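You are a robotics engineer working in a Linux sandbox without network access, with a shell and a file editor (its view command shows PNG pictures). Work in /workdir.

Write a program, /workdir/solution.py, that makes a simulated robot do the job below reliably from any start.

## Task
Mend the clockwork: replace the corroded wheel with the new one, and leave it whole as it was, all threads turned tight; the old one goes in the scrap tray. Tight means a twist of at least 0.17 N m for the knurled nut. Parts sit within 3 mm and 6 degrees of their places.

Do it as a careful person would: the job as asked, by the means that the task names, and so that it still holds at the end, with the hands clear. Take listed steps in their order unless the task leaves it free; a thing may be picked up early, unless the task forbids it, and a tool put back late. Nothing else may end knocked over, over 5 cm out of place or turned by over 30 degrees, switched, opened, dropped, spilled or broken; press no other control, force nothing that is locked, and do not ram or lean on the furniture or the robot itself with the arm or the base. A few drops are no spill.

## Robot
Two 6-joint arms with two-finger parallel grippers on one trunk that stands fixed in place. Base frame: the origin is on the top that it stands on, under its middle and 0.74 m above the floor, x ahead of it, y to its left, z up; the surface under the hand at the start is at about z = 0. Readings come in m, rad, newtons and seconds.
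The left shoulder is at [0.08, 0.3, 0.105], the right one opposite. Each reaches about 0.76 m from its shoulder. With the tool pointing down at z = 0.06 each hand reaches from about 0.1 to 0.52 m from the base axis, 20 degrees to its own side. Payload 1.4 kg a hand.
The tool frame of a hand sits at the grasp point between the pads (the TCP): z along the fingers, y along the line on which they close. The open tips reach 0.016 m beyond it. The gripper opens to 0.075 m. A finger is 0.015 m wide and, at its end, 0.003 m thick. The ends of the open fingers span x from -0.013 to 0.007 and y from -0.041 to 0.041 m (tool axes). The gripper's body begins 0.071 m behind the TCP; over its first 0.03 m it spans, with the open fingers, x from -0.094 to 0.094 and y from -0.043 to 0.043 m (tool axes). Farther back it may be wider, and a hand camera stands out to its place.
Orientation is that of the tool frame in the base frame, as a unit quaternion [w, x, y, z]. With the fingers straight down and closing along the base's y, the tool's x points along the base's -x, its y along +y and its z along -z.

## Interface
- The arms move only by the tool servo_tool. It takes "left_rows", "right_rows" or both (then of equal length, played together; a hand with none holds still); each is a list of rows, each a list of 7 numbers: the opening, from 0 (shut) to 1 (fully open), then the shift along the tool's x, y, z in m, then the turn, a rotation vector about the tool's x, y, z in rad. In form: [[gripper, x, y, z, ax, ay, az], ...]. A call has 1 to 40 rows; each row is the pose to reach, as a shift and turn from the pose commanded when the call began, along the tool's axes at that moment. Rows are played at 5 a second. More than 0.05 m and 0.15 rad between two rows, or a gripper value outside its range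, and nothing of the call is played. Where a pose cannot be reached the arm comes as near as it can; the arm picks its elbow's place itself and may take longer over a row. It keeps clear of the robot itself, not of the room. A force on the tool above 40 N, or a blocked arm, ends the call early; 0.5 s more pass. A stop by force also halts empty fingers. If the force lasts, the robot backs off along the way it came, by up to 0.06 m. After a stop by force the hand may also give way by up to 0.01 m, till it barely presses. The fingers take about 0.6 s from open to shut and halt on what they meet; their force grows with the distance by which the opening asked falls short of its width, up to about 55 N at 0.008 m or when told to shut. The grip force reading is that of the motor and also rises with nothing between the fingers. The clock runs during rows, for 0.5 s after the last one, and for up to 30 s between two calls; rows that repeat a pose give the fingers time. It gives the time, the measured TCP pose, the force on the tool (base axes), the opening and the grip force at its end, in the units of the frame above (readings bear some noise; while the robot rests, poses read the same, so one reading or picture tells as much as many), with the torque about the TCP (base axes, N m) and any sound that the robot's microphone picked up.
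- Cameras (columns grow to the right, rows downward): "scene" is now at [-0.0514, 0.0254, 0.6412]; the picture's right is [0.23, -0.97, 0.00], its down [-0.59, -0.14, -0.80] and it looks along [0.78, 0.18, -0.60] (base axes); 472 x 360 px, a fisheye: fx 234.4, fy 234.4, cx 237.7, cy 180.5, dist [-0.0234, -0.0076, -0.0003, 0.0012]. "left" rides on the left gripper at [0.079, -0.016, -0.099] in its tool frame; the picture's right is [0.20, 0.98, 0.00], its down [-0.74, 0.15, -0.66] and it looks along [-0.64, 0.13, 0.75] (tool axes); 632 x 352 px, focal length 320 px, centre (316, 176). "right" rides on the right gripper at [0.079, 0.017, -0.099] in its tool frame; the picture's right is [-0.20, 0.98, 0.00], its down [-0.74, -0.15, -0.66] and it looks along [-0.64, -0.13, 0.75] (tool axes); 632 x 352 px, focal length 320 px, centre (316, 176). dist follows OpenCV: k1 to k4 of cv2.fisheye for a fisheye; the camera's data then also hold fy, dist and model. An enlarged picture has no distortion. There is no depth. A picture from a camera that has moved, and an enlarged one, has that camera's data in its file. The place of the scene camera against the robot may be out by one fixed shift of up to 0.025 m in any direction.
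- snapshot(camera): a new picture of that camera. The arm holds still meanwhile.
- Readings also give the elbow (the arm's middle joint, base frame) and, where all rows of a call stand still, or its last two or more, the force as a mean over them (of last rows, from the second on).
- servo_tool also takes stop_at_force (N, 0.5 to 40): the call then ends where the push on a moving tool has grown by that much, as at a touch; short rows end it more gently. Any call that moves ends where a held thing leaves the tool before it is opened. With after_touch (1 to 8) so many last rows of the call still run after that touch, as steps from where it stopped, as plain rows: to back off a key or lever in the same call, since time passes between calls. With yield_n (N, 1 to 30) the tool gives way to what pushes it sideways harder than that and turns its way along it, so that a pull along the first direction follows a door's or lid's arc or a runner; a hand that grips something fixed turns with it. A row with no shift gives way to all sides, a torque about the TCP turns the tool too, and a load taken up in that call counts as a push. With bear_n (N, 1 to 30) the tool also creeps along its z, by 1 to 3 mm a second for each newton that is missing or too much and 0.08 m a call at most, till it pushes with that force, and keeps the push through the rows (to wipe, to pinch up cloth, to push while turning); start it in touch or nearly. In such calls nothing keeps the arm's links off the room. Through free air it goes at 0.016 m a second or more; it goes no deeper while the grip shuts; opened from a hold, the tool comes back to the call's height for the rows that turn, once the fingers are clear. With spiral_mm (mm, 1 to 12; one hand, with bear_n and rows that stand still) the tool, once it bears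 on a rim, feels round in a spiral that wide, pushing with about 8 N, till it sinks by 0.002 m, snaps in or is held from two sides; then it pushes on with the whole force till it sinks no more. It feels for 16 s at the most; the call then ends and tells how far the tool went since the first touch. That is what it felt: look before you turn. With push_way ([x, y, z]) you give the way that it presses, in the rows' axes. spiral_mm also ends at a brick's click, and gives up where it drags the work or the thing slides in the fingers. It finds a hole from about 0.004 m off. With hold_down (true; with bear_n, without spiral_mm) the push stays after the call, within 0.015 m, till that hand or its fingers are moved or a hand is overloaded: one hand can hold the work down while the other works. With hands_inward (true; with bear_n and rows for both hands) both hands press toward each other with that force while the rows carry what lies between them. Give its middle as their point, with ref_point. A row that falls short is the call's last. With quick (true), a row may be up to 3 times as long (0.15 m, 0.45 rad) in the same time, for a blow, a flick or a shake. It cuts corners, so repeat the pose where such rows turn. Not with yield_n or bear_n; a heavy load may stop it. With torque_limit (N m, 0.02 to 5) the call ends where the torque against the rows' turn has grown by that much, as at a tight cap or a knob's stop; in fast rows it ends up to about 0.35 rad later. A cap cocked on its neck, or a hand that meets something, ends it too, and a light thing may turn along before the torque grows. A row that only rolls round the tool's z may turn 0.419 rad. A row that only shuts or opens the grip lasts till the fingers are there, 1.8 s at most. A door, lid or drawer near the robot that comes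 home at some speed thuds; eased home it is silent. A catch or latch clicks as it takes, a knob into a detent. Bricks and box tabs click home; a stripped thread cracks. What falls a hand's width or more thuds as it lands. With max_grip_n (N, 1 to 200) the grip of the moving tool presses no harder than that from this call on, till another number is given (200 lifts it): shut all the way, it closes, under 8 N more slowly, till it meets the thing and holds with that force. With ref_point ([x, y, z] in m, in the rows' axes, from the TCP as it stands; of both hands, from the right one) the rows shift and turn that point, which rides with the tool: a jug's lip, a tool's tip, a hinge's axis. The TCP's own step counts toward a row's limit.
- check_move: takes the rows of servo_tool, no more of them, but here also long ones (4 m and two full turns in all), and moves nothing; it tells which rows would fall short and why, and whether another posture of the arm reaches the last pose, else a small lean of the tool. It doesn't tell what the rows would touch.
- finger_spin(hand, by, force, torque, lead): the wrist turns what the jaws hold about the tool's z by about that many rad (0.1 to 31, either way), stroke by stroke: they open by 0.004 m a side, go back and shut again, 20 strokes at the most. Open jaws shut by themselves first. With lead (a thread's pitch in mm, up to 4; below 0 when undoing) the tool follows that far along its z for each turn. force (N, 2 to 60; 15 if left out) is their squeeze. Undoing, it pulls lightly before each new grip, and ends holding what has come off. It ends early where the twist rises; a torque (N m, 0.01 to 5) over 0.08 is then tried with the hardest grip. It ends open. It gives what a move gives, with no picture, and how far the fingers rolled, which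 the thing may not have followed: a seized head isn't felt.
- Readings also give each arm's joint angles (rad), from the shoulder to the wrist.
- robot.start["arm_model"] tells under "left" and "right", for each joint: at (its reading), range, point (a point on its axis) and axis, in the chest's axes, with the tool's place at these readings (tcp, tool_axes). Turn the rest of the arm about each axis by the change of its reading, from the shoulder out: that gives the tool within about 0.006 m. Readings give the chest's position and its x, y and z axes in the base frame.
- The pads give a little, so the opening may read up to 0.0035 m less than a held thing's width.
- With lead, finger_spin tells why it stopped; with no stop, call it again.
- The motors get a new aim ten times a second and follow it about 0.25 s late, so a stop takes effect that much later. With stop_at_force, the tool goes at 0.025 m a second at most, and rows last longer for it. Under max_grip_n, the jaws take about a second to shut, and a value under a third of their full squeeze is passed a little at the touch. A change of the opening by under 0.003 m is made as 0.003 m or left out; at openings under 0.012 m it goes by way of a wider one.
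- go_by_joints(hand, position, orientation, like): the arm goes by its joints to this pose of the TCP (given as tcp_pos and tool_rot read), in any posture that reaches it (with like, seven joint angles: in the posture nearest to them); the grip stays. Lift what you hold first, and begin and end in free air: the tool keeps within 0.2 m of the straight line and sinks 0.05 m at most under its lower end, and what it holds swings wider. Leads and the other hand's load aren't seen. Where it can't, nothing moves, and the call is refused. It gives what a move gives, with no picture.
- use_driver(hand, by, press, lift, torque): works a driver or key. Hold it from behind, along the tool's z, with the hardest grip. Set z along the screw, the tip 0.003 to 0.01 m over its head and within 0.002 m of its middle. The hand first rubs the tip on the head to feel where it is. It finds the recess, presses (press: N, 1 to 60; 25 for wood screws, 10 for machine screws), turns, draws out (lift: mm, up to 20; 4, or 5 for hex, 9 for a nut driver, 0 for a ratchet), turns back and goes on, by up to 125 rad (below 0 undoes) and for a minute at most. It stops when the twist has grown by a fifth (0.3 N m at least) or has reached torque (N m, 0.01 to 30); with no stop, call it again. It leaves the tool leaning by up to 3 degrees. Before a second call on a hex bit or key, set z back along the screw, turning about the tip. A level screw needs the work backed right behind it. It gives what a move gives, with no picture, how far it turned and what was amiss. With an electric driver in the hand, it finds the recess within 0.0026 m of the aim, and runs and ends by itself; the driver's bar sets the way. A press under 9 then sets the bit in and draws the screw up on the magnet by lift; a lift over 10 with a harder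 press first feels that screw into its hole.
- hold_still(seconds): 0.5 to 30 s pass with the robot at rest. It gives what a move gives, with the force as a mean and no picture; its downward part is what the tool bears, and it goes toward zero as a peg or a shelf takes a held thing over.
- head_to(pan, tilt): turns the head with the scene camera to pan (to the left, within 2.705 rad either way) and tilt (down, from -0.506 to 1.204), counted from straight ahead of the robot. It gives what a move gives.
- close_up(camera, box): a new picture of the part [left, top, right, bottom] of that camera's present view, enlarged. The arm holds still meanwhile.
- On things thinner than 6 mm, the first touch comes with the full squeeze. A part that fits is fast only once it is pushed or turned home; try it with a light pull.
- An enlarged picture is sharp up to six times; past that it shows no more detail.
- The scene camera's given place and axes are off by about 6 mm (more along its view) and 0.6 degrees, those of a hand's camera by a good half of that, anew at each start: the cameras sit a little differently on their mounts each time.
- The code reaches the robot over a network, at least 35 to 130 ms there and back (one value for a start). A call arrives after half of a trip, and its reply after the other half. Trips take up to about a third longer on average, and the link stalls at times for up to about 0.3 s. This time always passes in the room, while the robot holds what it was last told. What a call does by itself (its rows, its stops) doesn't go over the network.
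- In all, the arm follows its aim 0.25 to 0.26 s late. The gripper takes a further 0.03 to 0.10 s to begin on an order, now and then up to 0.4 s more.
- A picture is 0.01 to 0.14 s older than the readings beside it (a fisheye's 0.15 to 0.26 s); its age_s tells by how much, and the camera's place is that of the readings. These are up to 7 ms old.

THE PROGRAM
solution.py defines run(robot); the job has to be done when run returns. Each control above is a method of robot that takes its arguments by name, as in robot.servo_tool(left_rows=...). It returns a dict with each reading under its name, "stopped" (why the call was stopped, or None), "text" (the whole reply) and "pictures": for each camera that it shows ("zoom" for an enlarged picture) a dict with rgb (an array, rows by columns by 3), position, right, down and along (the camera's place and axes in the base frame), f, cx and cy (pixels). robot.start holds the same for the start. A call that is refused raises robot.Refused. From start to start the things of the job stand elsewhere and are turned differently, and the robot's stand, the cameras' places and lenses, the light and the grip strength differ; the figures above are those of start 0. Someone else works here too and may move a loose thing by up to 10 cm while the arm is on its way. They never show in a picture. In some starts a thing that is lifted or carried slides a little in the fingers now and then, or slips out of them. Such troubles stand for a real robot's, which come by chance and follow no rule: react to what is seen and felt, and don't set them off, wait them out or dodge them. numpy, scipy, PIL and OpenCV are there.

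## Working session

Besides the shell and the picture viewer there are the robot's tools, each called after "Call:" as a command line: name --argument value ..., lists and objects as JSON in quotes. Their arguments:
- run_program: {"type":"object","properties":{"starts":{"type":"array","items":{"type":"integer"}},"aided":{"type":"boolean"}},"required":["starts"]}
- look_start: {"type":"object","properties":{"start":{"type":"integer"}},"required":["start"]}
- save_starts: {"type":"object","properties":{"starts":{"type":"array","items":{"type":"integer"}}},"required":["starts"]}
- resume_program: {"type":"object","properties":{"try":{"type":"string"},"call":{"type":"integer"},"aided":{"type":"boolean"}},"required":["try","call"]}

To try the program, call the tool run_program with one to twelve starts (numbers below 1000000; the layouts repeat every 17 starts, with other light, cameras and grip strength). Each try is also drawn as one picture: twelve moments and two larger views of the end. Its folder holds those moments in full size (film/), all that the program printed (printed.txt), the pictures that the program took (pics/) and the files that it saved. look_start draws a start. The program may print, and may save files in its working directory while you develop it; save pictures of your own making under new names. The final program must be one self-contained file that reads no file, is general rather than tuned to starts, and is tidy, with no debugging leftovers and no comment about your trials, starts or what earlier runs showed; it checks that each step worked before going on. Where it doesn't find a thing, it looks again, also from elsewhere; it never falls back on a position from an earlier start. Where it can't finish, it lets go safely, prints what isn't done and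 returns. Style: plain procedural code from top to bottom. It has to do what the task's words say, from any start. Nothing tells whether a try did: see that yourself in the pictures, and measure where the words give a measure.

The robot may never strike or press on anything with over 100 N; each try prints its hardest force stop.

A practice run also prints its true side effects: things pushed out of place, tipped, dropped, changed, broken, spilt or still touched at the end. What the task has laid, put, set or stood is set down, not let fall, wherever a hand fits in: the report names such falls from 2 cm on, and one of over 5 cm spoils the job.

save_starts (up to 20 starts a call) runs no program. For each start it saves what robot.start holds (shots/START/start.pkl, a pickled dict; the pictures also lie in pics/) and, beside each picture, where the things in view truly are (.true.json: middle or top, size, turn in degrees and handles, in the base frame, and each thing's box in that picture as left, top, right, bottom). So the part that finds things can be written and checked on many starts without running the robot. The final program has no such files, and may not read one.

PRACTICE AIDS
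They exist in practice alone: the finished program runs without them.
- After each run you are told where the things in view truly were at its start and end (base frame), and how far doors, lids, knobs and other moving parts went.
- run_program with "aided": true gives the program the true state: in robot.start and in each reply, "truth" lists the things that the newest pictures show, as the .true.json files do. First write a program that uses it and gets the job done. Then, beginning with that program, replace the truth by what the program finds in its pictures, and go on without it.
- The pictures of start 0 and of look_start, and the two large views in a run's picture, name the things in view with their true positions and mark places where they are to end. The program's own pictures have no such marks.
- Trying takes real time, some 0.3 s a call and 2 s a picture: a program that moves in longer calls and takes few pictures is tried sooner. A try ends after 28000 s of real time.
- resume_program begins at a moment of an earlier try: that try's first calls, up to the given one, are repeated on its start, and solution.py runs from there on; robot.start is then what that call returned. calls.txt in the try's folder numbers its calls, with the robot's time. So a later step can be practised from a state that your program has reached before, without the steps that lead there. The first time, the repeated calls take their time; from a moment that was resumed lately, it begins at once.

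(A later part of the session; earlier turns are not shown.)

```bash
cd /workdir; cat > solution.py <<'EOF'
import numpy as np, cv2
def proj(c,p):
    d=np.array(p)-c['position']
    x,y,z=d@c['right'],d@c['down'],d@c['along']
    if c.get('model')=='fisheye':
        r=np.hypot(x,y);th=np.arctan2(r,z);k=c['dist']
        td=th*(1+k[0]*th**2+k[1]*th**4+k[2]*th**6+k[3]*th**8)
        return np.array([c['cx']+c['f']*td*x/r,c['cy']+c['fy']*td*y/r])
    return np.array([c['cx']+c['f']*x/z,c['cy']+c['f']*y/z])
def run(robot):
    s=robot.start
    r=robot.head_to(pan=0.0,tilt=0.85)
    print(r.keys())
    r=robot.snapshot(camera='scene')
    print(r.keys())
    c=r['pictures']['scene']
    things=r['truth']+[dict(name='leaflet',centre=[0.6,-0.06,0.133])]
    for t in things:
        if t['name'] in('leaflet','movement stand','new wheel','peg board','scrap tray'):
            u,v=proj(c,t['centre'])
            if t['name']=='leaflet':
                if abs(t['centre'][1])>0.4: continue
                for du in(-32,32):
                    for dv in(-22,22):
                        z=robot.close_up(camera='scene',box=[u+du-40,v+dv-30,u+du+40,v+dv+30])
            else:
                z=robot.close_up(camera='scene',box=[u-50,v-40,u+50,v+40])
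            print(t['name'],{k:(v if k!='rgb' else v.shape) for k,v in z['pictures']['zoom'].items()},z.keys(),z['text'])
EOF
```

```text
(no output)
```

Call:
run_program --starts '[7]' --aided true

```text
start 7: the program ran to its end; ended at 2 s after 10 calls; force stops 0; side effects: none; picture: runs/003_start7/film.png
truly, at the start (base frame, m): movement stand middle [0.23, 0.073, 0.048], turned -108.0 degrees; spring barrel middle [0.253, 0.108, 0.043], turned -108.0 degrees; third wheel middle [0.229, 0.049, 0.059], turned -108.0 degrees; escape wheel middle [0.205, 0.025, 0.066], turned -108.0 degrees; new wheel middle [0.283, -0.309, 0.025], turned -169.0 degrees; dial bridge middle [0.23, 0.073, 0.09], turned -108.0 degrees; knurled nut middle [0.256, 0.157, 0.091], turned -108.0 degrees; knurled nut middle [0.203, -0.011, 0.091], turned -108.0 degrees; corroded wheel middle [0.221, 0.085, 0.052], turned -108.0 degrees; movement scrap top [0.445, 0.28, 0.004], turned -90.0 degrees; scrap tray middle [0.445, 0.28, 0.011], turned -90.0 degrees; peg board middle [0.277, -0.276, 0.012], turned -120.0 degrees; dinner candle middle [0.45, 0.45, 0.038], turned -90.0 degrees; short candle cup middle [0.34, 0.465, 0.018], turned -90.0 degrees; dinner candle middle [0.45, 0.51, 0.038], turned -90.0 degrees; lens board middle [0.35, -0.51, 0.037], turned 0.0 degrees
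truly, at the end (base frame, m): movement stand middle [0.23, 0.073, 0.048], turned -108.0 degrees; spring barrel middle [0.253, 0.108, 0.043], turned -108.0 degrees; third wheel middle [0.229, 0.049, 0.059], turned -108.0 degrees; escape wheel middle [0.205, 0.025, 0.066], turned -108.0 degrees; new wheel middle [0.283, -0.309, 0.025], turned -169.0 degrees; dial bridge middle [0.23, 0.073, 0.09], turned -108.0 degrees; knurled nut middle [0.256, 0.157, 0.091], turned -108.0 degrees; knurled nut middle [0.203, -0.011, 0.091], turned -108.0 degrees; corroded wheel middle [0.221, 0.085, 0.052], turned -108.0 degrees; movement scrap top [0.445, 0.28, 0.004], turned -90.0 degrees; scrap tray middle [0.445, 0.28, 0.011], turned -90.0 degrees; peg board middle [0.277, -0.276, 0.012], turned -120.0 degrees; dinner candle middle [0.45, 0.45, 0.038], turned -90.0 degrees; short candle cup middle [0.34, 0.465, 0.018], turned -90.0 degrees; dinner candle middle [0.45, 0.51, 0.038], turned -90.0 degrees; lens board middle [0.35, -0.51, 0.037], turned 0.0 degrees
orce', 'left_joint angles', 'left_elbow', 'right_tcp_pos', 'right_tool_rot', 'right_wrist_force', 'right_moment', 'right_grip_width', 'right_grasp_force', 'right_joint angles', 'right_elbow', 'chest position', 'chest axes', 'head pan, tilt', 'truth', 'pictures'])
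dict_keys(['stopped', 'text', 'taken', 'truth', 'pictures'])
movement stand {'position': array([-0.0615, -0.    ,  0.6197]), 'right': array([-1.e-04, -1.e+00,  0.e+00]), 'down': array([-7.513e-01,  1.000e-04, -6.599e-01]), 'along': array([ 6.599e-01, -1.000e-04, -7.513e-01]), 'f': 1000.7, 'cx': 365.7, 'cy': -36.7, 'age_s': 0.182, 'rgb': (472, 472, 3)} dict_keys(['stopped', 'text', '4.27 times; it has an f, cx and cy of its own', 'truth', 'pictures']) 4.27 times; it has an f, cx and cy of its own
new wheel {'position': array([-0.0615, -0.    ,  0.6197]), 'right': array([-1.e-04, -1.e+00,  0.e+00]), 'down': array([-7.513e-01,  1.000e-04, -6.599e-01]), 'along': array([ 6.599e-01, -1.000e-04, -7.513e-01]), 'f': 809.0, 'cx': -172.3, 'cy': 52.2, 'age_s': 0.175, 'rgb': (472, 472, 3)} dict_keys(['stopped', 'text', '3.45 times; it has an f, cx and cy of its own', 'truth', 'pictures']) 3.45 times; it has an f, cx and cy of its own
scrap tray {'position': array([-0.0615, -0.    ,  0.6197]), 'right': array([-1.e-04, -1.e+00,  0.e+00]), 'down': array([-7.513e-01,  1.000e-04, -6.599e-01]), 'along': array([ 6.599e-01, -1.000e-04, -7.513e-01]), 'f': 931.9, 'cx': 589.8, 'cy': 207.9, 'age_s': 0.179, 'rgb': (472, 472, 3)} dict_keys(['stopped', 'text', '3.98 times; it has an f, cx and cy of its own', 'truth', 'pictures']) 3.98 times; it has an f, cx and cy of its own
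peg board {'position': array([-0.0615, -0.    ,  0.6197]), 'right': array([-1.e-04, -1.e+00,  0.e+00]), 'down': array([-7.513e-01,  1.000e-04, -6.599e-01]), 'along': array([ 6.599e-01, -1.000e-04, -7.513e-01]), 'f': 844.5, 'cx': -141.3, 'cy': 30.1, 'age_s': 0.172, 'rgb': (472, 472, 3)} dict_keys(['stopped', 'text', '3.60 times; it has an f, cx and cy of its own', 'truth', 'pictures']) 3.60 times; it has an f, cx and cy of its own
leaflet {'position': array([-0.0615, -0.    ,  0.6197]), 'right': array([-1.e-04, -1.e+00,  0.e+00]), 'down': array([-7.513e-01,  1.000e-04, -6.599e-01]), 'along': array([ 6.599e-01, -1.000e-04, -7.513e-01]), 'f': 1267.3, 'cx': -50.1, 'cy': 401.7, 'age_s': 0.17, 'rgb': (472, 472, 3)} dict_keys(['stopped', 'text', '5.41 times; it has an f, cx and cy of its own', 'truth', 'pictures']) 5.41 times; it has an f, cx and cy of its own
```

```bash
cd /workdir; ls -R runs/003_start7; cat runs/003_start7/calls.txt; python3 -c "
import cv2,glob,numpy as np
f=sorted(glob.glob('runs/003_start7/pics/*zoom*.png'));print(f)
I=[cv2.imread(x) for x in f]
cv2.imwrite('pics/a.png',np.vstack([np.hstack([I[4],I[6]]),np.hstack([I[5],I[7]])]))
cv2.imwrite('pics/b.png',np.vstack([np.hstack([I[0],I[1]]),np.hstack([I[2],I[3]])]))
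"
```

```text
runs/003_start7:
calls.txt
film
film.png
pics
printed.txt
solution.py

runs/003_start7/film:
00_0s.png
01_0s.png
02_0s.png
03_1s.png
04_1s.png
05_1s.png
06_1s.png
07_1s.png
08_1s.png
09_2s.png
10_2s.png
11_2s.png

runs/003_start7/pics:
000_left.json
000_left.png
000_right.json
000_right.png
000_scene.json
000_scene.png
002_scene.json
002_scene.png
003_zoom.json
003_zoom.png
004_zoom.json
004_zoom.png
005_zoom.json
005_zoom.png
006_zoom.json
006_zoom.png
007_zoom.json
007_zoom.png
008_zoom.json
008_zoom.png
009_zoom.json
009_zoom.png
010_zoom.json
010_zoom.png
1 1.1 s head_to
2 1.1 s snapshot
3 1.2 s close_up
4 1.3 s close_up
5 1.3 s close_up
6 1.4 s close_up
7 1.4 s close_up
8 1.5 s close_up
9 1.6 s close_up
10 1.6 s close_up
['runs/003_start7/pics/003_zoom.png', 'runs/003_start7/pics/004_zoom.png', 'runs/003_start7/pics/005_zoom.png', 'runs/003_start7/pics/006_zoom.png', 'runs/003_start7/pics/007_zoom.png', 'runs/003_start7/pics/008_zoom.png', 'runs/003_start7/pics/009_zoom.png', 'runs/003_start7/pics/010_zoom.png']
```

View /workdir/pics/a.png

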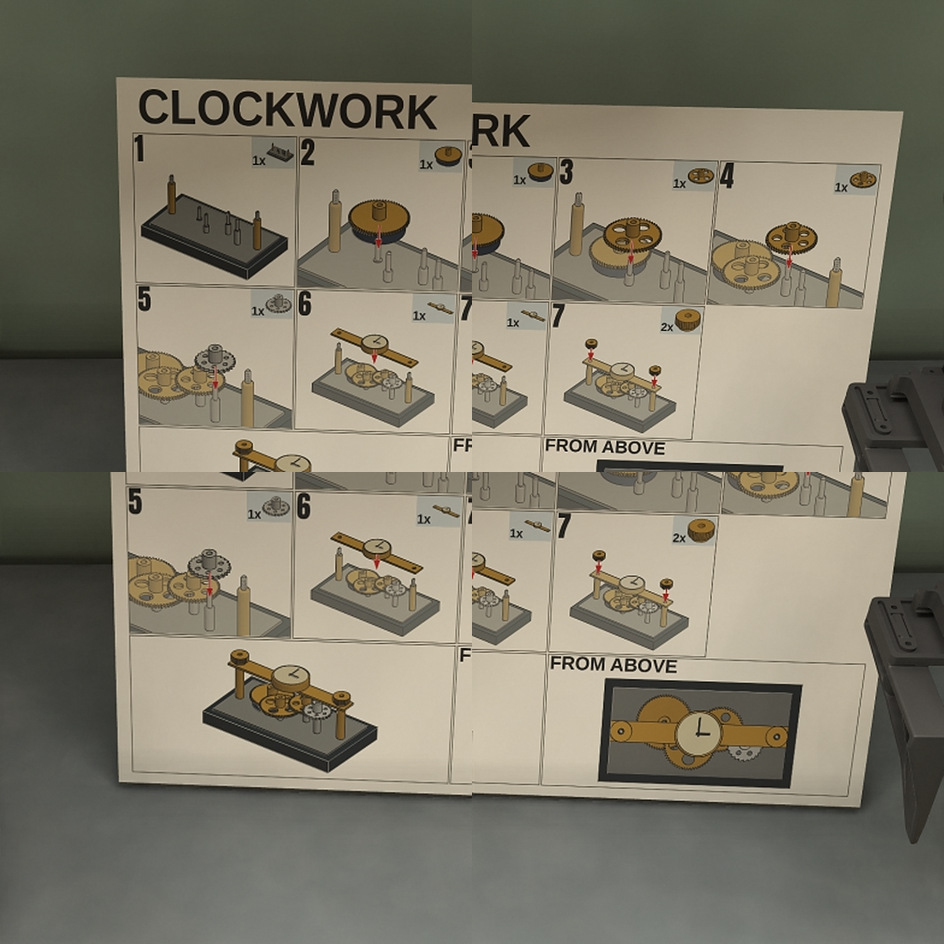

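View /workdir/pics/b.png

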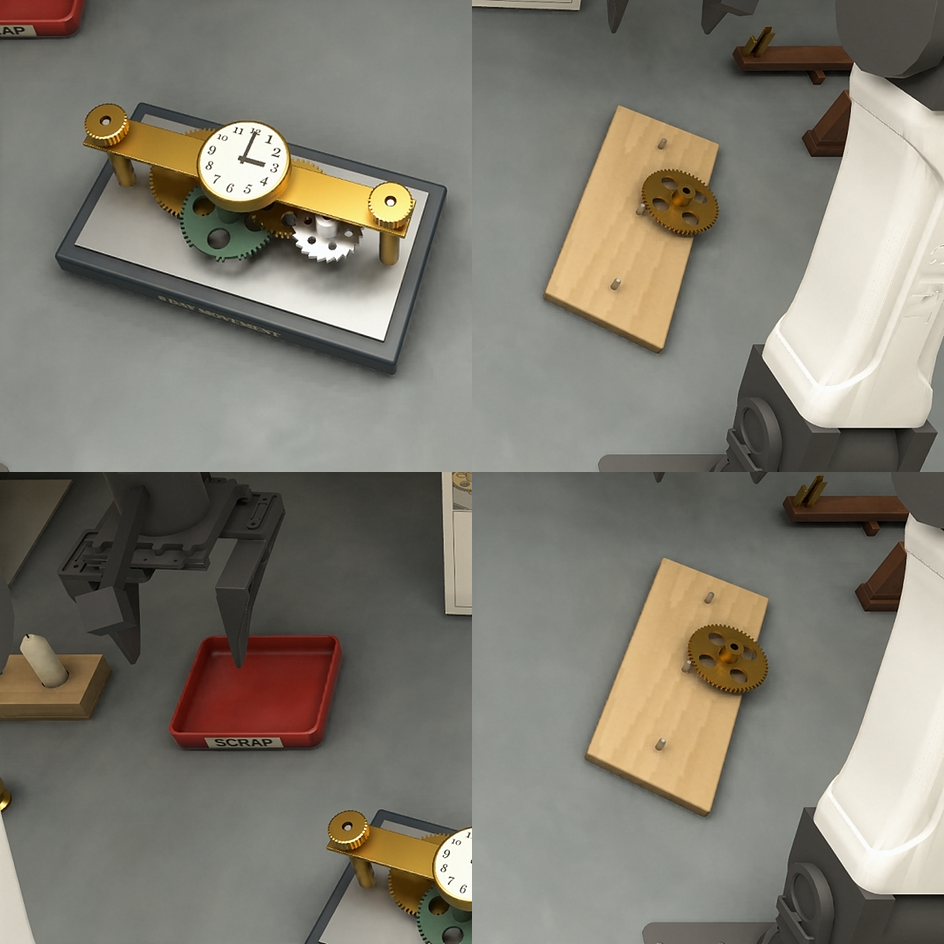

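View /workdir/runs/003_start7/film.png

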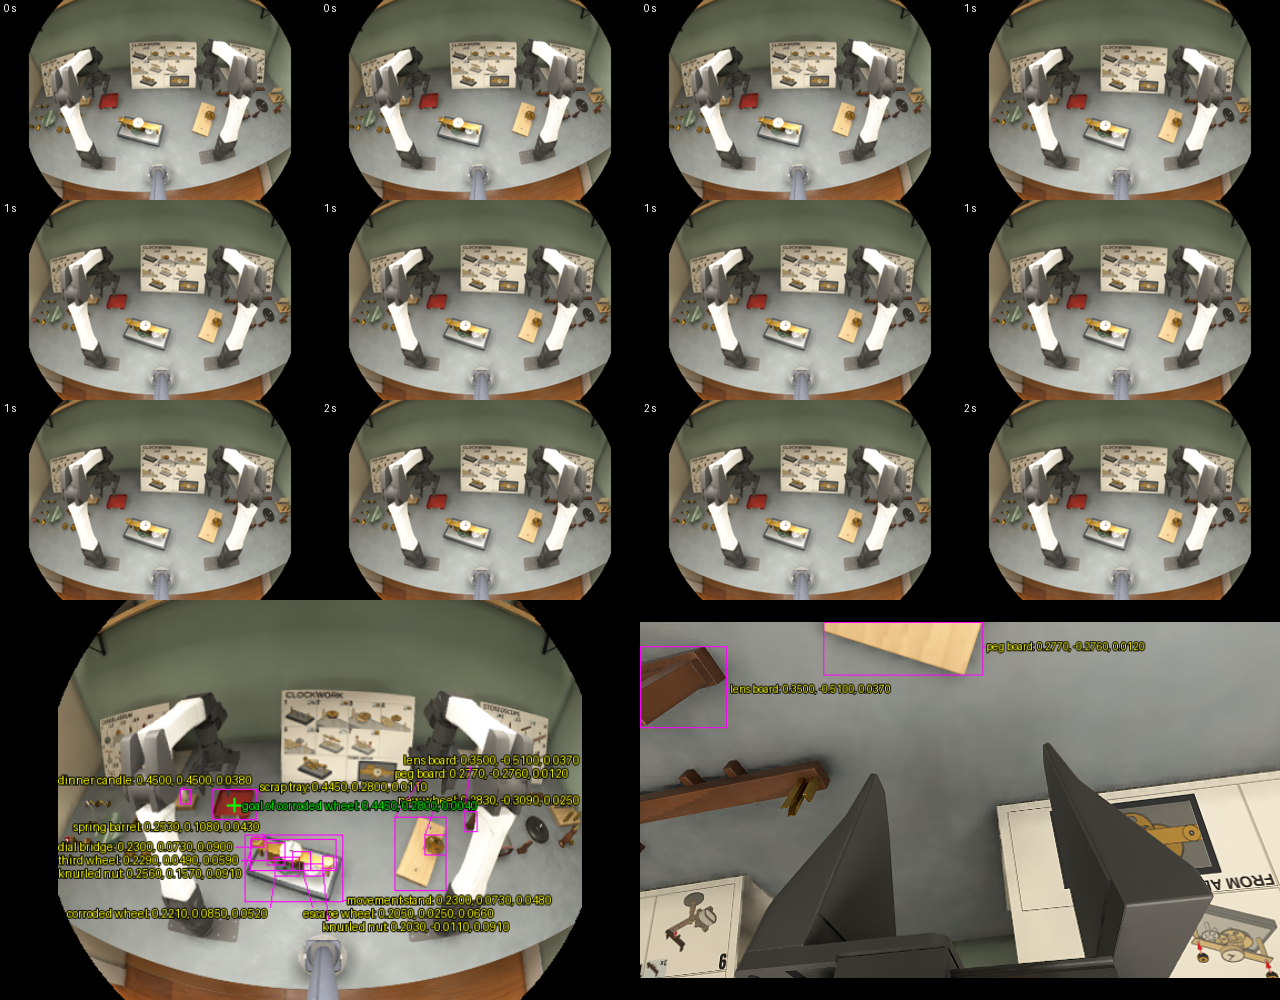

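```bash
mkdir -p /workdir/dev; cd /workdir/dev; cat > kin.py <<'EOF'
import numpy as np
from scipy.spatial.transform import Rotation as Rot
def rv(v): return Rot.from_rotvec(v).as_matrix()
def skew(a): return np.array([[0,-a[2],a[1]],[a[2],0,-a[0]],[-a[1],a[0],0]])
def rod(a,t):
    K=skew(a); return np.eye(3)+np.sin(t)*K+(1-np.cos(t))*K@K
J=[0,1,3,4,5,6]
class Arm:
    def __init__(s,start,side):
        m=start['arm_model'][side]; c=np.array(start['chest position'])
        s.at=np.array(m['at'])[J]; s.rng=np.array(m['range'])[J]; s.pt=np.array(m['point'])[J]+c
        s.ax=np.array(m['axis'])[J]; s.ax/=np.linalg.norm(s.ax,axis=1)[:,None]
        s.p=np.array(m['tcp'])+c; s.R=Rot.from_matrix(np.array(m['tool_axes']).T).as_matrix()
    def fk(s,q):
        R=np.eye(3);t=np.zeros(3);P=[];A=[]
        for i in range(6):
            P.append(R@s.pt[i]+t);A.append(R@s.ax[i])
            r=rod(s.ax[i],q[i]-s.at[i]); t=t+R@(s.pt[i]-r@s.pt[i]); R=R@r
        return R@s.p+t,R@s.R,np.array(P),np.array(A)
    def ik(s,p,R,q=None):
        if q is None:
            q=s.at.copy(); d=p-s.pt[0]; q[0]=np.arctan2(d[1],d[0])*s.ax[0][2]
            yaw=np.arctan2(-R[1,0],-R[0,0]); q[5]=np.clip(((yaw-np.arctan2(d[1],d[0])+np.pi)%(2*np.pi)-np.pi)*np.sign(s.ax[5][2]),-2,2)
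        for it in range(60):
            P,Rr,pt,A=s.fk(q)
            e=np.r_[p-P,0.2*Rot.from_matrix(R@Rr.T).as_rotvec()]
            if np.linalg.norm(e)<1e-5: break
            Jm=np.vstack([np.cross(A,P-pt).T,0.2*A.T])
            dq=np.linalg.solve(Jm.T@Jm+1e-4*np.eye(6),Jm.T@e)
            q=np.clip(q+dq*min(1,0.4/np.abs(dq).max()),s.rng[:,0],s.rng[:,1])
        return q,np.linalg.norm(e)
def down(yaw):
    c,s=np.cos(yaw),np.sin(yaw)
    return np.array([[-c,-s,0],[-s,c,0],[0,0,-1.]])
EOF
python3 -c "
from kin import *
import pickle
s=pickle.load(open('../shots/7/start.pkl','rb'))
a=Arm(s,'left')
print(a.pt,a.R)
for z in (0.015,0.06,0.09,0.13,0.17,0.22):
  for yaw in (0,45,90,110):
    ok=[]
    for r in np.arange(0.05,0.6,0.01):
        q,e=a.ik(np.array([0.06+r,0.3,z]),down(np.radians(yaw)))
        if e<1e-3: ok.append(r)
    print(z,yaw,np.round([min(ok),max(ok)],2) if ok else None,len(ok))
"
```

```text
[[0.0599 0.3    0.0641]
 [0.0799 0.2999 0.105 ]
 [0.1947 0.2992 0.3428]
 [0.4466 0.2978 0.3552]
 [0.4846 0.2976 0.2804]
 [0.4444 0.2977 0.2459]] [[-9.99793835e-01 -4.80404977e-04 -2.02991834e-02]
 [-4.19495423e-04  9.99995398e-01 -3.00474294e-03]
 [ 2.03005335e-02 -2.99560805e-03 -9.99789435e-01]]
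0.015 0 [0.05 0.46] 42
0.015 45 [0.05 0.47] 43
0.015 90 [0.05 0.5 ] 46
0.015 110 [0.05 0.52] 48
0.06 0 [0.05 0.44] 40
0.06 45 [0.05 0.45] 41
0.06 90 [0.05 0.48] 44
0.06 110 [0.05 0.5 ] 46
0.09 0 [0.05 0.42] 38
0.09 45 [0.05 0.43] 39
0.09 90 [0.06 0.46] 41
0.09 110 [0.07 0.47] 41
0.13 0 [0.07 0.37] 31
0.13 45 [0.08 0.39] 32
0.13 90 [0.11 0.42] 32
0.13 110 [0.12 0.43] 32
0.17 0 [0.15 0.29] 15
0.17 45 [0.16 0.3 ] 15
0.17 90 [0.19 0.33] 15
0.17 110 [0.21 0.35] 15
0.22 0 None 0
0.22 45 None 0
0.22 90 None 0
0.22 110 None 0
```

```bash
cd /workdir/dev; cat > base.py <<'EOF'
import numpy as np, cv2, pickle, time
np.set_printoptions(precision=4,suppress=True,linewidth=150)
class Log:
    def __init__(s,robot): s.r=robot; s.start=robot.start; s.Refused=robot.Refused; s.log=[]; s.n=0
    def __getattr__(s,name):
        f=getattr(s.r,name)
        def g(**k):
            t=time.time(); r=f(**k); s.n+=1
            rr={a:b for a,b in r.items() if a!='pictures'}
            rr['pictures']={c:{a:b for a,b in p.items() if a!='rgb'} for c,p in r.get('pictures',{}).items()}
            s.log.append((s.n,name,k,rr,time.time()-t))
            return r
        return g
    def save(s): pickle.dump(s.log,open('log.pkl','wb'))
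def quat(R): return np.roll(Rot.from_matrix(R).as_quat(),1).tolist()
def mat(q): return Rot.from_quat(np.roll(q,-1)).as_matrix()
def logm(R): return Rot.from_matrix(R).as_rotvec()
CMD={};GRIP={'left':1.0,'right':1.0}
def meas(r,h): return np.array(r[h+'_tcp_pos']),mat(r[h+'_tool_rot'])
def joints(robot,h,p,R):
    r=robot.go_by_joints(hand=h,position=list(map(float,p)),orientation=quat(R)); CMD[h]=(np.array(p,float),R); return r
def move(robot,h,p,R=None,grip=None,step=0.02,turn=0.12,hold=1,**k):
    p0,R0=CMD[h]; R=R0 if R is None else R; p=np.array(p,float)
    if grip is not None: GRIP[h]=grip
    d=R0.T@(p-p0); w=logm(R0.T@R)
    n=int(max(1,np.ceil(np.linalg.norm(d)/step),np.ceil(np.linalg.norm(w)/turn)))
    rows=[[GRIP[h],*(d*i/n),*(w*i/n)] for i in range(1,n+1)]
    rows+=[rows[-1]]*hold
    r=robot.servo_tool(**{h+'_rows':[[float(x) for x in row] for row in rows]},**k); CMD[h]=(p,R); return r
def show(r,h,tag=''):
    p,R=meas(r,h)
    print(tag,'t',r['time_s'],'p',p,'e',np.round((p-CMD[h][0])*1000,1),'rot',np.round(np.degrees(logm(R@CMD[h][1].T)),1),'F',r[h+'_wrist_force'],'M',r[h+'_moment'],'w',r[h+'_grip_width'],r[h+'_grasp_force'],r['stopped'] or '',list(r.get('pictures',{})))
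def proj(c,p):
    d=np.array(p)-c['position']
    x,y,z=d@c['right'],d@c['down'],d@c['along']
    if c.get('model')=='fisheye':
        r=np.hypot(x,y);th=np.arctan2(r,z);k=c['dist']
        td=th*(1+k[0]*th**2+k[1]*th**4+k[2]*th**6+k[3]*th**8)
        return np.array([c['cx']+c['f']*td*x/r,c['cy']+c['fy']*td*y/r])
    return np.array([c['cx']+c['f']*x/z,c['cy']+c['f']*y/z])
EOF
cat > e1.py <<'EOF'
def run(robot):
    robot=Log(robot)
    try: go(robot)
    finally: robot.save()
def go(robot):
    h='left'
    r=joints(robot,h,[0.33,0.25,0.15],down(0)); show(r,h); print(r['text'])
    R=down(np.radians(-18))
    r=move(robot,h,[0.23,0.073,0.16],R); show(r,h); print(r['text'])
    r=robot.snapshot(camera=h)
    r=robot.close_up(camera=h,box=[158,0,474,176])
    r=robot.close_up(camera=h,box=[0,0,316,176])
    r=robot.close_up(camera=h,box=[316,0,632,176])
    r=move(robot,h,[0.256,0.157,0.14],R); show(r,h)
    for i in range(4):
        p,Rm=meas(r,h)
        r=move(robot,h,CMD[h][0]+np.array([0.256,0.157,0.14])-p,R@Rm.T@CMD[h][1]); show(r,h)
    r=robot.snapshot(camera=h)
    r=robot.close_up(camera=h,box=[216,40,416,200])
    for d in [(1,0,0)]*5+[(-1,0,0)]*6+[(0,1,0)]*5+[(0,-1,0)]*6+[(0,0,1)]*5+[(0,0,-1)]*6:
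        r=move(robot,h,CMD[h][0]+np.array(d)*0.001); show(r,h,str(d))
    r=move(robot,h,CMD[h][0],grip=0.0); show(r,h)
    r=robot.snapshot(camera=h)
    r=robot.close_up(camera=h,box=[216,80,416,240])
    r=move(robot,h,CMD[h][0],grip=0.4); show(r,h)
    r=robot.snapshot(camera=h)
    r=robot.close_up(camera=h,box=[216,80,416,240])
    r=robot.head_to(pan=0.4,tilt=1.0)
    r=robot.snapshot(camera='scene')
    u,v=proj(r['pictures']['scene'],[0.256,0.157,0.14])
    robot.close_up(camera='scene',box=[u-50,v-50,u+50,v+50])
EOF
cat kin.py base.py e1.py > ../solution.py
```

```text
(no output)
```

Call:
run_program --starts '[7]'

```text
start 7: the program ran to its end; ended at 46 s after 55 calls; force stops 0; side effects: none; picture: runs/004_start7/film.png
truly, at the start (base frame, m): movement stand middle [0.23, 0.073, 0.048], turned -108.0 degrees; spring barrel middle [0.253, 0.108, 0.043], turned -108.0 degrees; third wheel middle [0.229, 0.049, 0.059], turned -108.0 degrees; escape wheel middle [0.205, 0.025, 0.066], turned -108.0 degrees; new wheel middle [0.283, -0.309, 0.025], turned -169.0 degrees; dial bridge middle [0.23, 0.073, 0.09], turned -108.0 degrees; knurled nut middle [0.256, 0.157, 0.091], turned -108.0 degrees; knurled nut middle [0.203, -0.011, 0.091], turned -108.0 degrees; corroded wheel middle [0.221, 0.085, 0.052], turned -108.0 degrees; movement scrap top [0.445, 0.28, 0.004], turned -90.0 degrees; scrap tray middle [0.445, 0.28, 0.011], turned -90.0 degrees; peg board middle [0.277, -0.276, 0.012], turned -120.0 degrees; dinner candle middle [0.45, 0.45, 0.038], turned -90.0 degrees; short candle cup middle [0.34, 0.465, 0.018], turned -90.0 degrees; dinner candle middle [0.45, 0.51, 0.038], turned -90.0 degrees; lens board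 middle [0.35, -0.51, 0.037], turned 0.0 degrees
truly, at the end (base frame, m): movement stand middle [0.23, 0.073, 0.048], turned -108.0 degrees; spring barrel middle [0.253, 0.108, 0.043], turned -108.0 degrees; third wheel middle [0.229, 0.049, 0.059], turned -108.0 degrees; escape wheel middle [0.205, 0.025, 0.066], turned -108.0 degrees; new wheel middle [0.283, -0.309, 0.025], turned -169.0 degrees; dial bridge middle [0.23, 0.073, 0.09], turned -108.0 degrees; knurled nut middle [0.256, 0.157, 0.091], turned -108.0 degrees; knurled nut middle [0.203, -0.011, 0.091], turned -108.0 degrees; corroded wheel middle [0.221, 0.085, 0.052], turned -108.0 degrees; movement scrap top [0.445, 0.28, 0.004], turned -90.0 degrees; peg board middle [0.277, -0.276, 0.012], turned -120.0 degrees; lens board middle [0.35, -0.51, 0.037], turned 0.0 degrees; card carrier middle [0.44, -0.51, 0.029], turned 0.0 degrees; scrap tray middle [0.445, 0.28, 0.011], turned -90.0 degrees; eye hood middle [0.249, -0.51, 0.031], turned 0.0 degrees; leaflet middle [0.626, -0.08, 0.133], turned -93.0 degrees
0.01, 0.02] w 0.075 0.1  []
(0, -1, 0) t 27.1 p [0.2551 0.1604 0.1398] e [-0.2  1.  -0.6] rot [0.1 0.1 0.1] F [-0.5, 1.1, -0.6] M [0.0, -0.02, -0.06] w 0.075 0.1  []
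(0, -1, 0) t 28.1 p [0.2545 0.1592 0.1401] e [-0.8  0.8 -0.3] rot [0.  0.1 0.1] F [0.2, -0.2, 0.1] M [0.02, 0.02, -0.02] w 0.075 0.0  []
(0, -1, 0) t 29.0 p [0.2554 0.1579 0.1408] e [0.1 0.5 0.4] rot [-0.  -0.1  0.1] F [0.0, 0.4, -1.1] M [0.03, 0.0, 0.02] w 0.075 0.0  []
(0, -1, 0) t 30.0 p [0.2553 0.1577 0.1408] e [0.  1.3 0.4] rot [-0.  -0.1  0.1] F [-0.7, 0.6, -1.2] M [0.01, 0.0, -0.05] w 0.075 0.0  []
(0, -1, 0) t 30.9 p [0.2549 0.1568 0.1408] e [-0.4  1.4  0.4] rot [-0.  -0.1  0. ] F [-1.2, 1.8, -1.0] M [-0.01, -0.02, -0.02] w 0.075 0.1  []
(0, 0, 1) t 31.9 p [0.2549 0.1568 0.1408] e [-0.4  1.4 -0.6] rot [-0.  -0.1  0. ] F [-0.5, 0.4, -0.3] M [0.02, 0.0, -0.02] w 0.075 0.0  []
(0, 0, 1) t 32.9 p [0.2553 0.1564 0.1419] e [ 0.   1.  -0.5] rot [-0.  -0.1  0. ] F [-1.1, 0.1, -0.5] M [-0.01, -0.01, -0.04] w 0.075 0.1  []
(0, 0, 1) t 33.8 p [0.2552 0.1561 0.1426] e [-0.1  0.7 -0.8] rot [-0.  -0.1  0.1] F [-0.9, 0.3, -0.5] M [-0.02, -0.01, -0.03] w 0.075 0.1  []
(0, 0, 1) t 34.9 p [0.255  0.1562 0.1436] e [-0.3  0.8 -0.8] rot [-0.  -0.1  0. ] F [-0.2, 1.0, -0.3] M [0.02, -0.03, -0.03] w 0.075 0.1  []
(0, 0, 1) t 35.9 p [0.2551 0.1559 0.1449] e [-0.2  0.5 -0.5] rot [-0.  -0.1  0. ] F [0.2, 0.9, -0.2] M [0.02, 0.01, -0.01] w 0.075 0.1  []
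(0, 0, -1) t 36.8 p [0.2556 0.1561 0.1448] e [0.3 0.7 0.4] rot [-0.  -0.2  0.1] F [-0.6, 0.4, 0.2] M [0.0, 0.0, 0.0] w 0.075 0.2  []
(0, 0, -1) t 37.8 p [0.2556 0.1561 0.1448] e [0.3 0.7 1.4] rot [-0.  -0.2  0.1] F [-0.4, 0.0, -0.5] M [0.02, 0.02, -0.01] w 0.075 0.1  []
(0, 0, -1) t 38.7 p [0.2555 0.1557 0.1433] e [0.2 0.3 0.9] rot [-0.1 -0.2  0.1] F [0.9, 0.1, 0.5] M [0.02, 0.01, -0.01] w 0.075 0.1  []
(0, 0, -1) t 39.7 p [0.2556 0.1559 0.1426] e [0.3 0.5 1.2] rot [-0.  -0.2  0.1] F [0.4, 0.2, 1.0] M [0.0, 0.06, 0.02] w 0.075 0.0  []
(0, 0, -1) t 40.7 p [0.2548 0.1562 0.1405] e [-0.5  0.8  0.1] rot [-0.  -0.   0.1] F [1.2, -0.1, 0.5] M [-0.02, 0.02, 0.01] w 0.075 0.0  []
(0, 0, -1) t 41.7 p [0.2552 0.1558 0.1399] e [-0.1  0.4  0.5] rot [-0.  -0.1  0.1] F [0.7, 0.0, 1.4] M [0.02, 0.02, -0.01] w 0.075 0.0  []
 t 43.2 p [0.2554 0.1558 0.1393] e [ 0.1  0.4 -0.1] rot [-0.  -0.1  0. ] F [0.0, -0.1, 0.5] M [0.01, 0.01, 0.02] w 0.0 43.0  []
 t 44.5 p [0.2554 0.1559 0.1393] e [ 0.1  0.5 -0.1] rot [-0.  -0.1  0. ] F [0.6, -1.0, 0.5] M [-0.01, -0.03, -0.01] w 0.03 0.0  []
```

```bash
cd /workdir; d=$(ls -d runs/* | tail -1); cat $d/printed.txt; ls $d $d/pics | grep -v json | tr '\n' ' '
```

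```text
 t 0.9 p [0.3305 0.2488 0.1509] e [ 0.5 -1.2  0.9] rot [-0.2 -0.2  0. ] F [2.5, 0.5, 2.2] M [-0.04, 0.01, -0.02] w 0.075 0.1  []
time_s: 0.9
left_tcp_pos: [0.3305, 0.2488, 0.1509]
left_tool_rot: [0.002, 0.0, 1.0, -0.002]
left_wrist_force: [2.5, 0.5, 2.2]
left_moment: [-0.04, 0.01, -0.02]
left_grip_width: 0.075
left_grasp_force: 0.1
left_joint angles: [0.161, 0.18, 0.0, 1.525, 1.433, 1.567, 0.161]
left_elbow: [0.126, 0.289, 0.3651]
right_tcp_pos: [0.3957, -0.2968, 0.1232]
right_tool_rot: [-0.018, 0.0, 1.0, 0.001]
right_wrist_force: [0.9, 0.6, 0.2]
right_moment: [-0.01, -0.01, 0.06]
right_grip_width: 0.075
right_grasp_force: 0.0
right_joint angles: [0.007, 0.459, 0.0, 1.272, 1.447, 1.567, 0.007]
right_elbow: [0.197, -0.2991, 0.3421]
chest position: [-0.0001, 0.0, 0.105]
chest axes: [[1.0, 0.0, 0.0], [0.0, 1.0, 0.0], [0.0, 0.0, 1.0]]
head pan, tilt: [-0.082, 0.874]
 t 3.9 p [0.2289 0.0732 0.1596] e [-1.1  0.2 -0.4] rot [-0.1 -0.1  0.2] F [1.8, -2.5, 1.9] M [0.05, -0.02, 0.02] w 0.075 0.1  []
time_s: 3.9
left_tcp_pos: [0.2289, 0.0732, 0.1596]
left_tool_rot: [0.001, 0.155, 0.988, -0.001]
left_wrist_force: [1.8, -2.5, 1.9]
left_moment: [0.05, -0.02, 0.02]
left_grip_width: 0.075
left_grasp_force: 0.1
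left_joint angles: [0.852, 0.188, 0.0, 1.482, 1.468, 1.571, 0.539]
left_elbow: [0.1059, 0.248, 0.3641]
right_tcp_pos: [0.3957, -0.2968, 0.1232]
right_tool_rot: [-0.018, 0.0, 1.0, 0.001]
right_wrist_force: [-0.5, 0.5, -0.4]
right_moment: [-0.01, 0.01, -0.01]
right_grip_width: 0.075
right_grasp_force: 0.0
right_joint angles: [0.007, 0.461, 0.0, 1.272, 1.447, 1.567, 0.007]
right_elbow: [0.197, -0.2991, 0.3421]
left joints allow a turn about the tool's z of: [2.793, -1.571]
chest position: [-0.0001, 0.0, 0.105]
chest axes: [[1.0, 0.0, 0.0], [0.0, 1.0, 0.0], [0.0, 0.0, 1.0]]
head pan, tilt: [-0.082, 0.874]
 t 5.9 p [0.256  0.1571 0.1397] e [ 0.   0.1 -0.3] rot [0.2 0.1 0.1] F [1.4, -1.4, 0.2] M [0.02, 0.0, 0.03] w 0.075 0.1  []
 t 6.9 p [0.2559 0.1571 0.1396] e [-0.1  0.2 -0.7] rot [0.5 0.2 0.1] F [0.8, -0.6, 0.4] M [0.01, 0.0, 0.01] w 0.075 0.1  []
 t 7.8 p [0.2558 0.1573 0.1406] e [-0.3  0.5 -0.1] rot [0.  0.1 0.1] F [-2.4, 1.4, -1.6] M [0.01, -0.02, 0.0] w 0.075 0.0  []
 t 8.8 p [0.256  0.1571 0.1397] e [-0.3  0.6 -0.4] rot [ 0.  -0.  -0.1] F [-0.9, 0.4, -0.3] M [0.01, -0.02, -0.03] w 0.075 0.1  []
 t 9.7 p [0.2556 0.1568 0.1403] e [-0.7  0.4 -0.1] rot [-0.  -0.1  0. ] F [0.0, 0.3, -0.1] M [0.0, 0.04, 0.01] w 0.075 0.1  []
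(1, 0, 0) t 10.8 p [0.2565 0.1571 0.1399] e [-0.8  0.7 -0.5] rot [-0.  -0.1  0.1] F [-0.8, 1.6, -0.7] M [0.01, 0.01, 0.0] w 0.075 0.0  []
(1, 0, 0) t 11.8 p [0.2575 0.1571 0.1398] e [-0.8  0.7 -0.6] rot [-0.  -0.1  0.1] F [-1.3, 0.1, -1.2] M [-0.02, -0.03, 0.03] w 0.075 0.1  []
(1, 0, 0) t 12.7 p [0.2583 0.1569 0.1409] e [-1.   0.5  0.5] rot [-0.  -0.2  0.1] F [-0.6, 0.4, -0.1] M [0.01, 0.01, -0.02] w 0.075 0.1  []
(1, 0, 0) t 13.7 p [0.2593 0.1563 0.1407] e [-1.  -0.1  0.3] rot [-0.  -0.2  0.1] F [-0.8, -0.1, 0.3] M [0.05, 0.01, 0.01] w 0.075 0.1  []
(1, 0, 0) t 14.7 p [0.26   0.1562 0.1408] e [-1.3 -0.2  0.4] rot [-0.  -0.1  0.1] F [-0.8, 1.1, -0.8] M [0.02, -0.01, 0.01] w 0.075 0.1  []
(-1, 0, 0) t 15.6 p [0.2599 0.156  0.1408] e [-0.4 -0.4  0.4] rot [-0.  -0.1  0.1] F [0.1, 0.5, 0.5] M [0.03, 0.01, -0.02] w 0.075 0.1  []
(-1, 0, 0) t 16.6 p [0.2599 0.156  0.1408] e [ 0.6 -0.4  0.4] rot [-0.  -0.1  0.1] F [0.0, -0.1, -0.1] M [-0.01, 0.04, -0.02] w 0.075 0.1  []
(-1, 0, 0) t 17.5 p [0.2594 0.1561 0.1403] e [ 1.1 -0.3 -0.1] rot [-0.  -0.1  0. ] F [1.6, -0.6, 0.4] M [-0.03, -0.03, 0.02] w 0.075 0.2  []
(-1, 0, 0) t 18.5 p [0.2579 0.1562 0.1401] e [ 0.6 -0.2 -0.3] rot [-0.  -0.   0.1] F [0.9, -0.4, -0.4] M [0.01, -0.01, 0.0] w 0.075 0.0  []
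(-1, 0, 0) t 19.4 p [0.2565 0.1567 0.1398] e [ 0.2  0.3 -0.6] rot [-0.  -0.   0.1] F [0.4, -0.5, 1.5] M [-0.01, 0.0, 0.0] w 0.075 0.1  []
(-1, 0, 0) t 20.4 p [0.2559 0.1562 0.14  ] e [ 0.6 -0.2 -0.4] rot [0.  0.1 0.1] F [0.7, 0.0, -0.6] M [0.02, 0.03, -0.03] w 0.075 0.0  []
(0, 1, 0) t 21.4 p [0.2558 0.1568 0.1404] e [ 0.5 -0.6 -0. ] rot [-0.  -0.   0.1] F [0.6, -0.4, 0.8] M [-0.01, 0.01, 0.04] w 0.075 0.1  []
(0, 1, 0) t 22.3 p [0.2552 0.1576 0.1399] e [-0.1 -0.8 -0.5] rot [-0.  -0.   0.3] F [0.5, -0.4, 0.1] M [0.0, 0.01, 0.02] w 0.075 0.0  []
(0, 1, 0) t 23.3 p [0.2553 0.1585 0.1402] e [ 0.  -0.9 -0.2] rot [0.  0.1 0.1] F [0.3, 0.1, 0.0] M [0.01, 0.0, 0.0] w 0.075 0.0  []
(0, 1, 0) t 24.2 p [0.2556 0.1599 0.1403] e [ 0.3 -0.5 -0.1] rot [-0.  -0.   0.1] F [1.2, -1.7, 1.0] M [0.03, 0.01, 0.01] w 0.075 0.1  []
(0, 1, 0) t 25.2 p [0.2558 0.1612 0.1399] e [ 0.5 -0.2 -0.5] rot [0.1 0.1 0.1] F [0.4, -1.3, 0.4] M [0.0, 0.04, 0.03] w 0.075 0.0  []
(0, -1, 0) t 26.2 p [0.2554 0.1607 0.1399] e [ 0.1  0.3 -0.5] rot [0.1 0.1 0. ] F [0.2, -0.6, -0.4] M [-0.03, -0.01, 0.02] w 0.075 0.1  []
(0, -1, 0) t 27.1 p [0.2551 0.1604 0.1398] e [-0.2  1.  -0.6] rot [0.1 0.1 0.1] F [-0.5, 1.1, -0.6] M [0.0, -0.02, -0.06] w 0.075 0.1  []
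(0, -1, 0) t 28.1 p [0.2545 0.1592 0.1401] e [-0.8  0.8 -0.3] rot [0.  0.1 0.1] F [0.2, -0.2, 0.1] M [0.02, 0.02, -0.02] w 0.075 0.0  []
(0, -1, 0) t 29.0 p [0.2554 0.1579 0.1408] e [0.1 0.5 0.4] rot [-0.  -0.1  0.1] F [0.0, 0.4, -1.1] M [0.03, 0.0, 0.02] w 0.075 0.0  []
(0, -1, 0) t 30.0 p [0.2553 0.1577 0.1408] e [0.  1.3 0.4] rot [-0.  -0.1  0.1] F [-0.7, 0.6, -1.2] M [0.01, 0.0, -0.05] w 0.075 0.0  []
(0, -1, 0) t 30.9 p [0.2549 0.1568 0.1408] e [-0.4  1.4  0.4] rot [-0.  -0.1  0. ] F [-1.2, 1.8, -1.0] M [-0.01, -0.02, -0.02] w 0.075 0.1  []
(0, 0, 1) t 31.9 p [0.2549 0.1568 0.1408] e [-0.4  1.4 -0.6] rot [-0.  -0.1  0. ] F [-0.5, 0.4, -0.3] M [0.02, 0.0, -0.02] w 0.075 0.0  []
(0, 0, 1) t 32.9 p [0.2553 0.1564 0.1419] e [ 0.   1.  -0.5] rot [-0.  -0.1  0. ] F [-1.1, 0.1, -0.5] M [-0.01, -0.01, -0.04] w 0.075 0.1  []
(0, 0, 1) t 33.8 p [0.2552 0.1561 0.1426] e [-0.1  0.7 -0.8] rot [-0.  -0.1  0.1] F [-0.9, 0.3, -0.5] M [-0.02, -0.01, -0.03] w 0.075 0.1  []
(0, 0, 1) t 34.9 p [0.255  0.1562 0.1436] e [-0.3  0.8 -0.8] rot [-0.  -0.1  0. ] F [-0.2, 1.0, -0.3] M [0.02, -0.03, -0.03] w 0.075 0.1  []
(0, 0, 1) t 35.9 p [0.2551 0.1559 0.1449] e [-0.2  0.5 -0.5] rot [-0.  -0.1  0. ] F [0.2, 0.9, -0.2] M [0.02, 0.01, -0.01] w 0.075 0.1  []
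(0, 0, -1) t 36.8 p [0.2556 0.1561 0.1448] e [0.3 0.7 0.4] rot [-0.  -0.2  0.1] F [-0.6, 0.4, 0.2] M [0.0, 0.0, 0.0] w 0.075 0.2  []
(0, 0, -1) t 37.8 p [0.2556 0.1561 0.1448] e [0.3 0.7 1.4] rot [-0.  -0.2  0.1] F [-0.4, 0.0, -0.5] M [0.02, 0.02, -0.01] w 0.075 0.1  []
(0, 0, -1) t 38.7 p [0.2555 0.1557 0.1433] e [0.2 0.3 0.9] rot [-0.1 -0.2  0.1] F [0.9, 0.1, 0.5] M [0.02, 0.01, -0.01] w 0.075 0.1  []
(0, 0, -1) t 39.7 p [0.2556 0.1559 0.1426] e [0.3 0.5 1.2] rot [-0.  -0.2  0.1] F [0.4, 0.2, 1.0] M [0.0, 0.06, 0.02] w 0.075 0.0  []
(0, 0, -1) t 40.7 p [0.2548 0.1562 0.1405] e [-0.5  0.8  0.1] rot [-0.  -0.   0.1] F [1.2, -0.1, 0.5] M [-0.02, 0.02, 0.01] w 0.075 0.0  []
(0, 0, -1) t 41.7 p [0.2552 0.1558 0.1399] e [-0.1  0.4  0.5] rot [-0.  -0.1  0.1] F [0.7, 0.0, 1.4] M [0.02, 0.02, -0.01] w 0.075 0.0  []
 t 43.2 p [0.2554 0.1558 0.1393] e [ 0.1  0.4 -0.1] rot [-0.  -0.1  0. ] F [0.0, -0.1, 0.5] M [0.01, 0.01, 0.02] w 0.0 43.0  []
 t 44.5 p [0.2554 0.1559 0.1393] e [ 0.1  0.5 -0.1] rot [-0.  -0.1  0. ] F [0.6, -1.0, 0.5] M [-0.01, -0.03, -0.01] w 0.03 0.0  []
runs/004_start7: calls.txt film film.png log.pkl pics printed.txt solution.py  runs/004_start7/pics: 000_left.png 000_right.png 000_scene.png 003_left.png 004_zoom.png 005_zoom.png 006_zoom.png 013_left.png 014_zoom.png 055_left.png 056_zoom.png 058_left.png 059_zoom.png 062_scene.png 063_zoom.png 
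```

```bash
cd /workdir; cat > dev/mont.py <<'EOF'
import sys,cv2,numpy as np,glob
# mont.py out cols scale files...
out,cols,sc=sys.argv[1],int(sys.argv[2]),float(sys.argv[3])
I=[]
for f in sys.argv[4:]:
    im=cv2.imread(f); im=cv2.resize(im,None,fx=sc,fy=sc,interpolation=cv2.INTER_AREA if sc<1 else cv2.INTER_CUBIC)
    cv2.putText(im,f.split('/')[-1][:-4],(3,12),0,0.45,(0,255,255),1); I.append(im)
H=max(i.shape[0] for i in I);W=max(i.shape[1] for i in I)
M=np.zeros((H*((len(I)+cols-1)//cols),W*cols,3),np.uint8)
for k,i in enumerate(I): M[k//cols*H:k//cols*H+i.shape[0],k%cols*W:k%cols*W+i.shape[1]]=i
cv2.imwrite('/workdir/pics/'+out+'.png',M); print(M.shape)
EOF
cd runs/004_start7/pics; python3 /workdir/dev/mont.py a 2 1 003_left.png 004_zoom.png 013_left.png 014_zoom.png 055_left.png 056_zoom.png 059_zoom.png 063_zoom.png; cat 014_zoom.json; python3 -c "
import cv2
for f in ['004_zoom','014_zoom']: print(cv2.imread(f+'.png').shape)"
```

```text
(1888, 1264, 3)
{"position": [0.1762, 0.1657, 0.2393], "right": [0.1075, 0.9942, 0.0005], "down": [0.7477, -0.0812, 0.659], "along": [0.6553, -0.0705, -0.7521], "f": 703.0, "cx": 316.0, "cy": 299.2, "age_s": 0.038}(352, 632, 3)
(352, 632, 3)
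```

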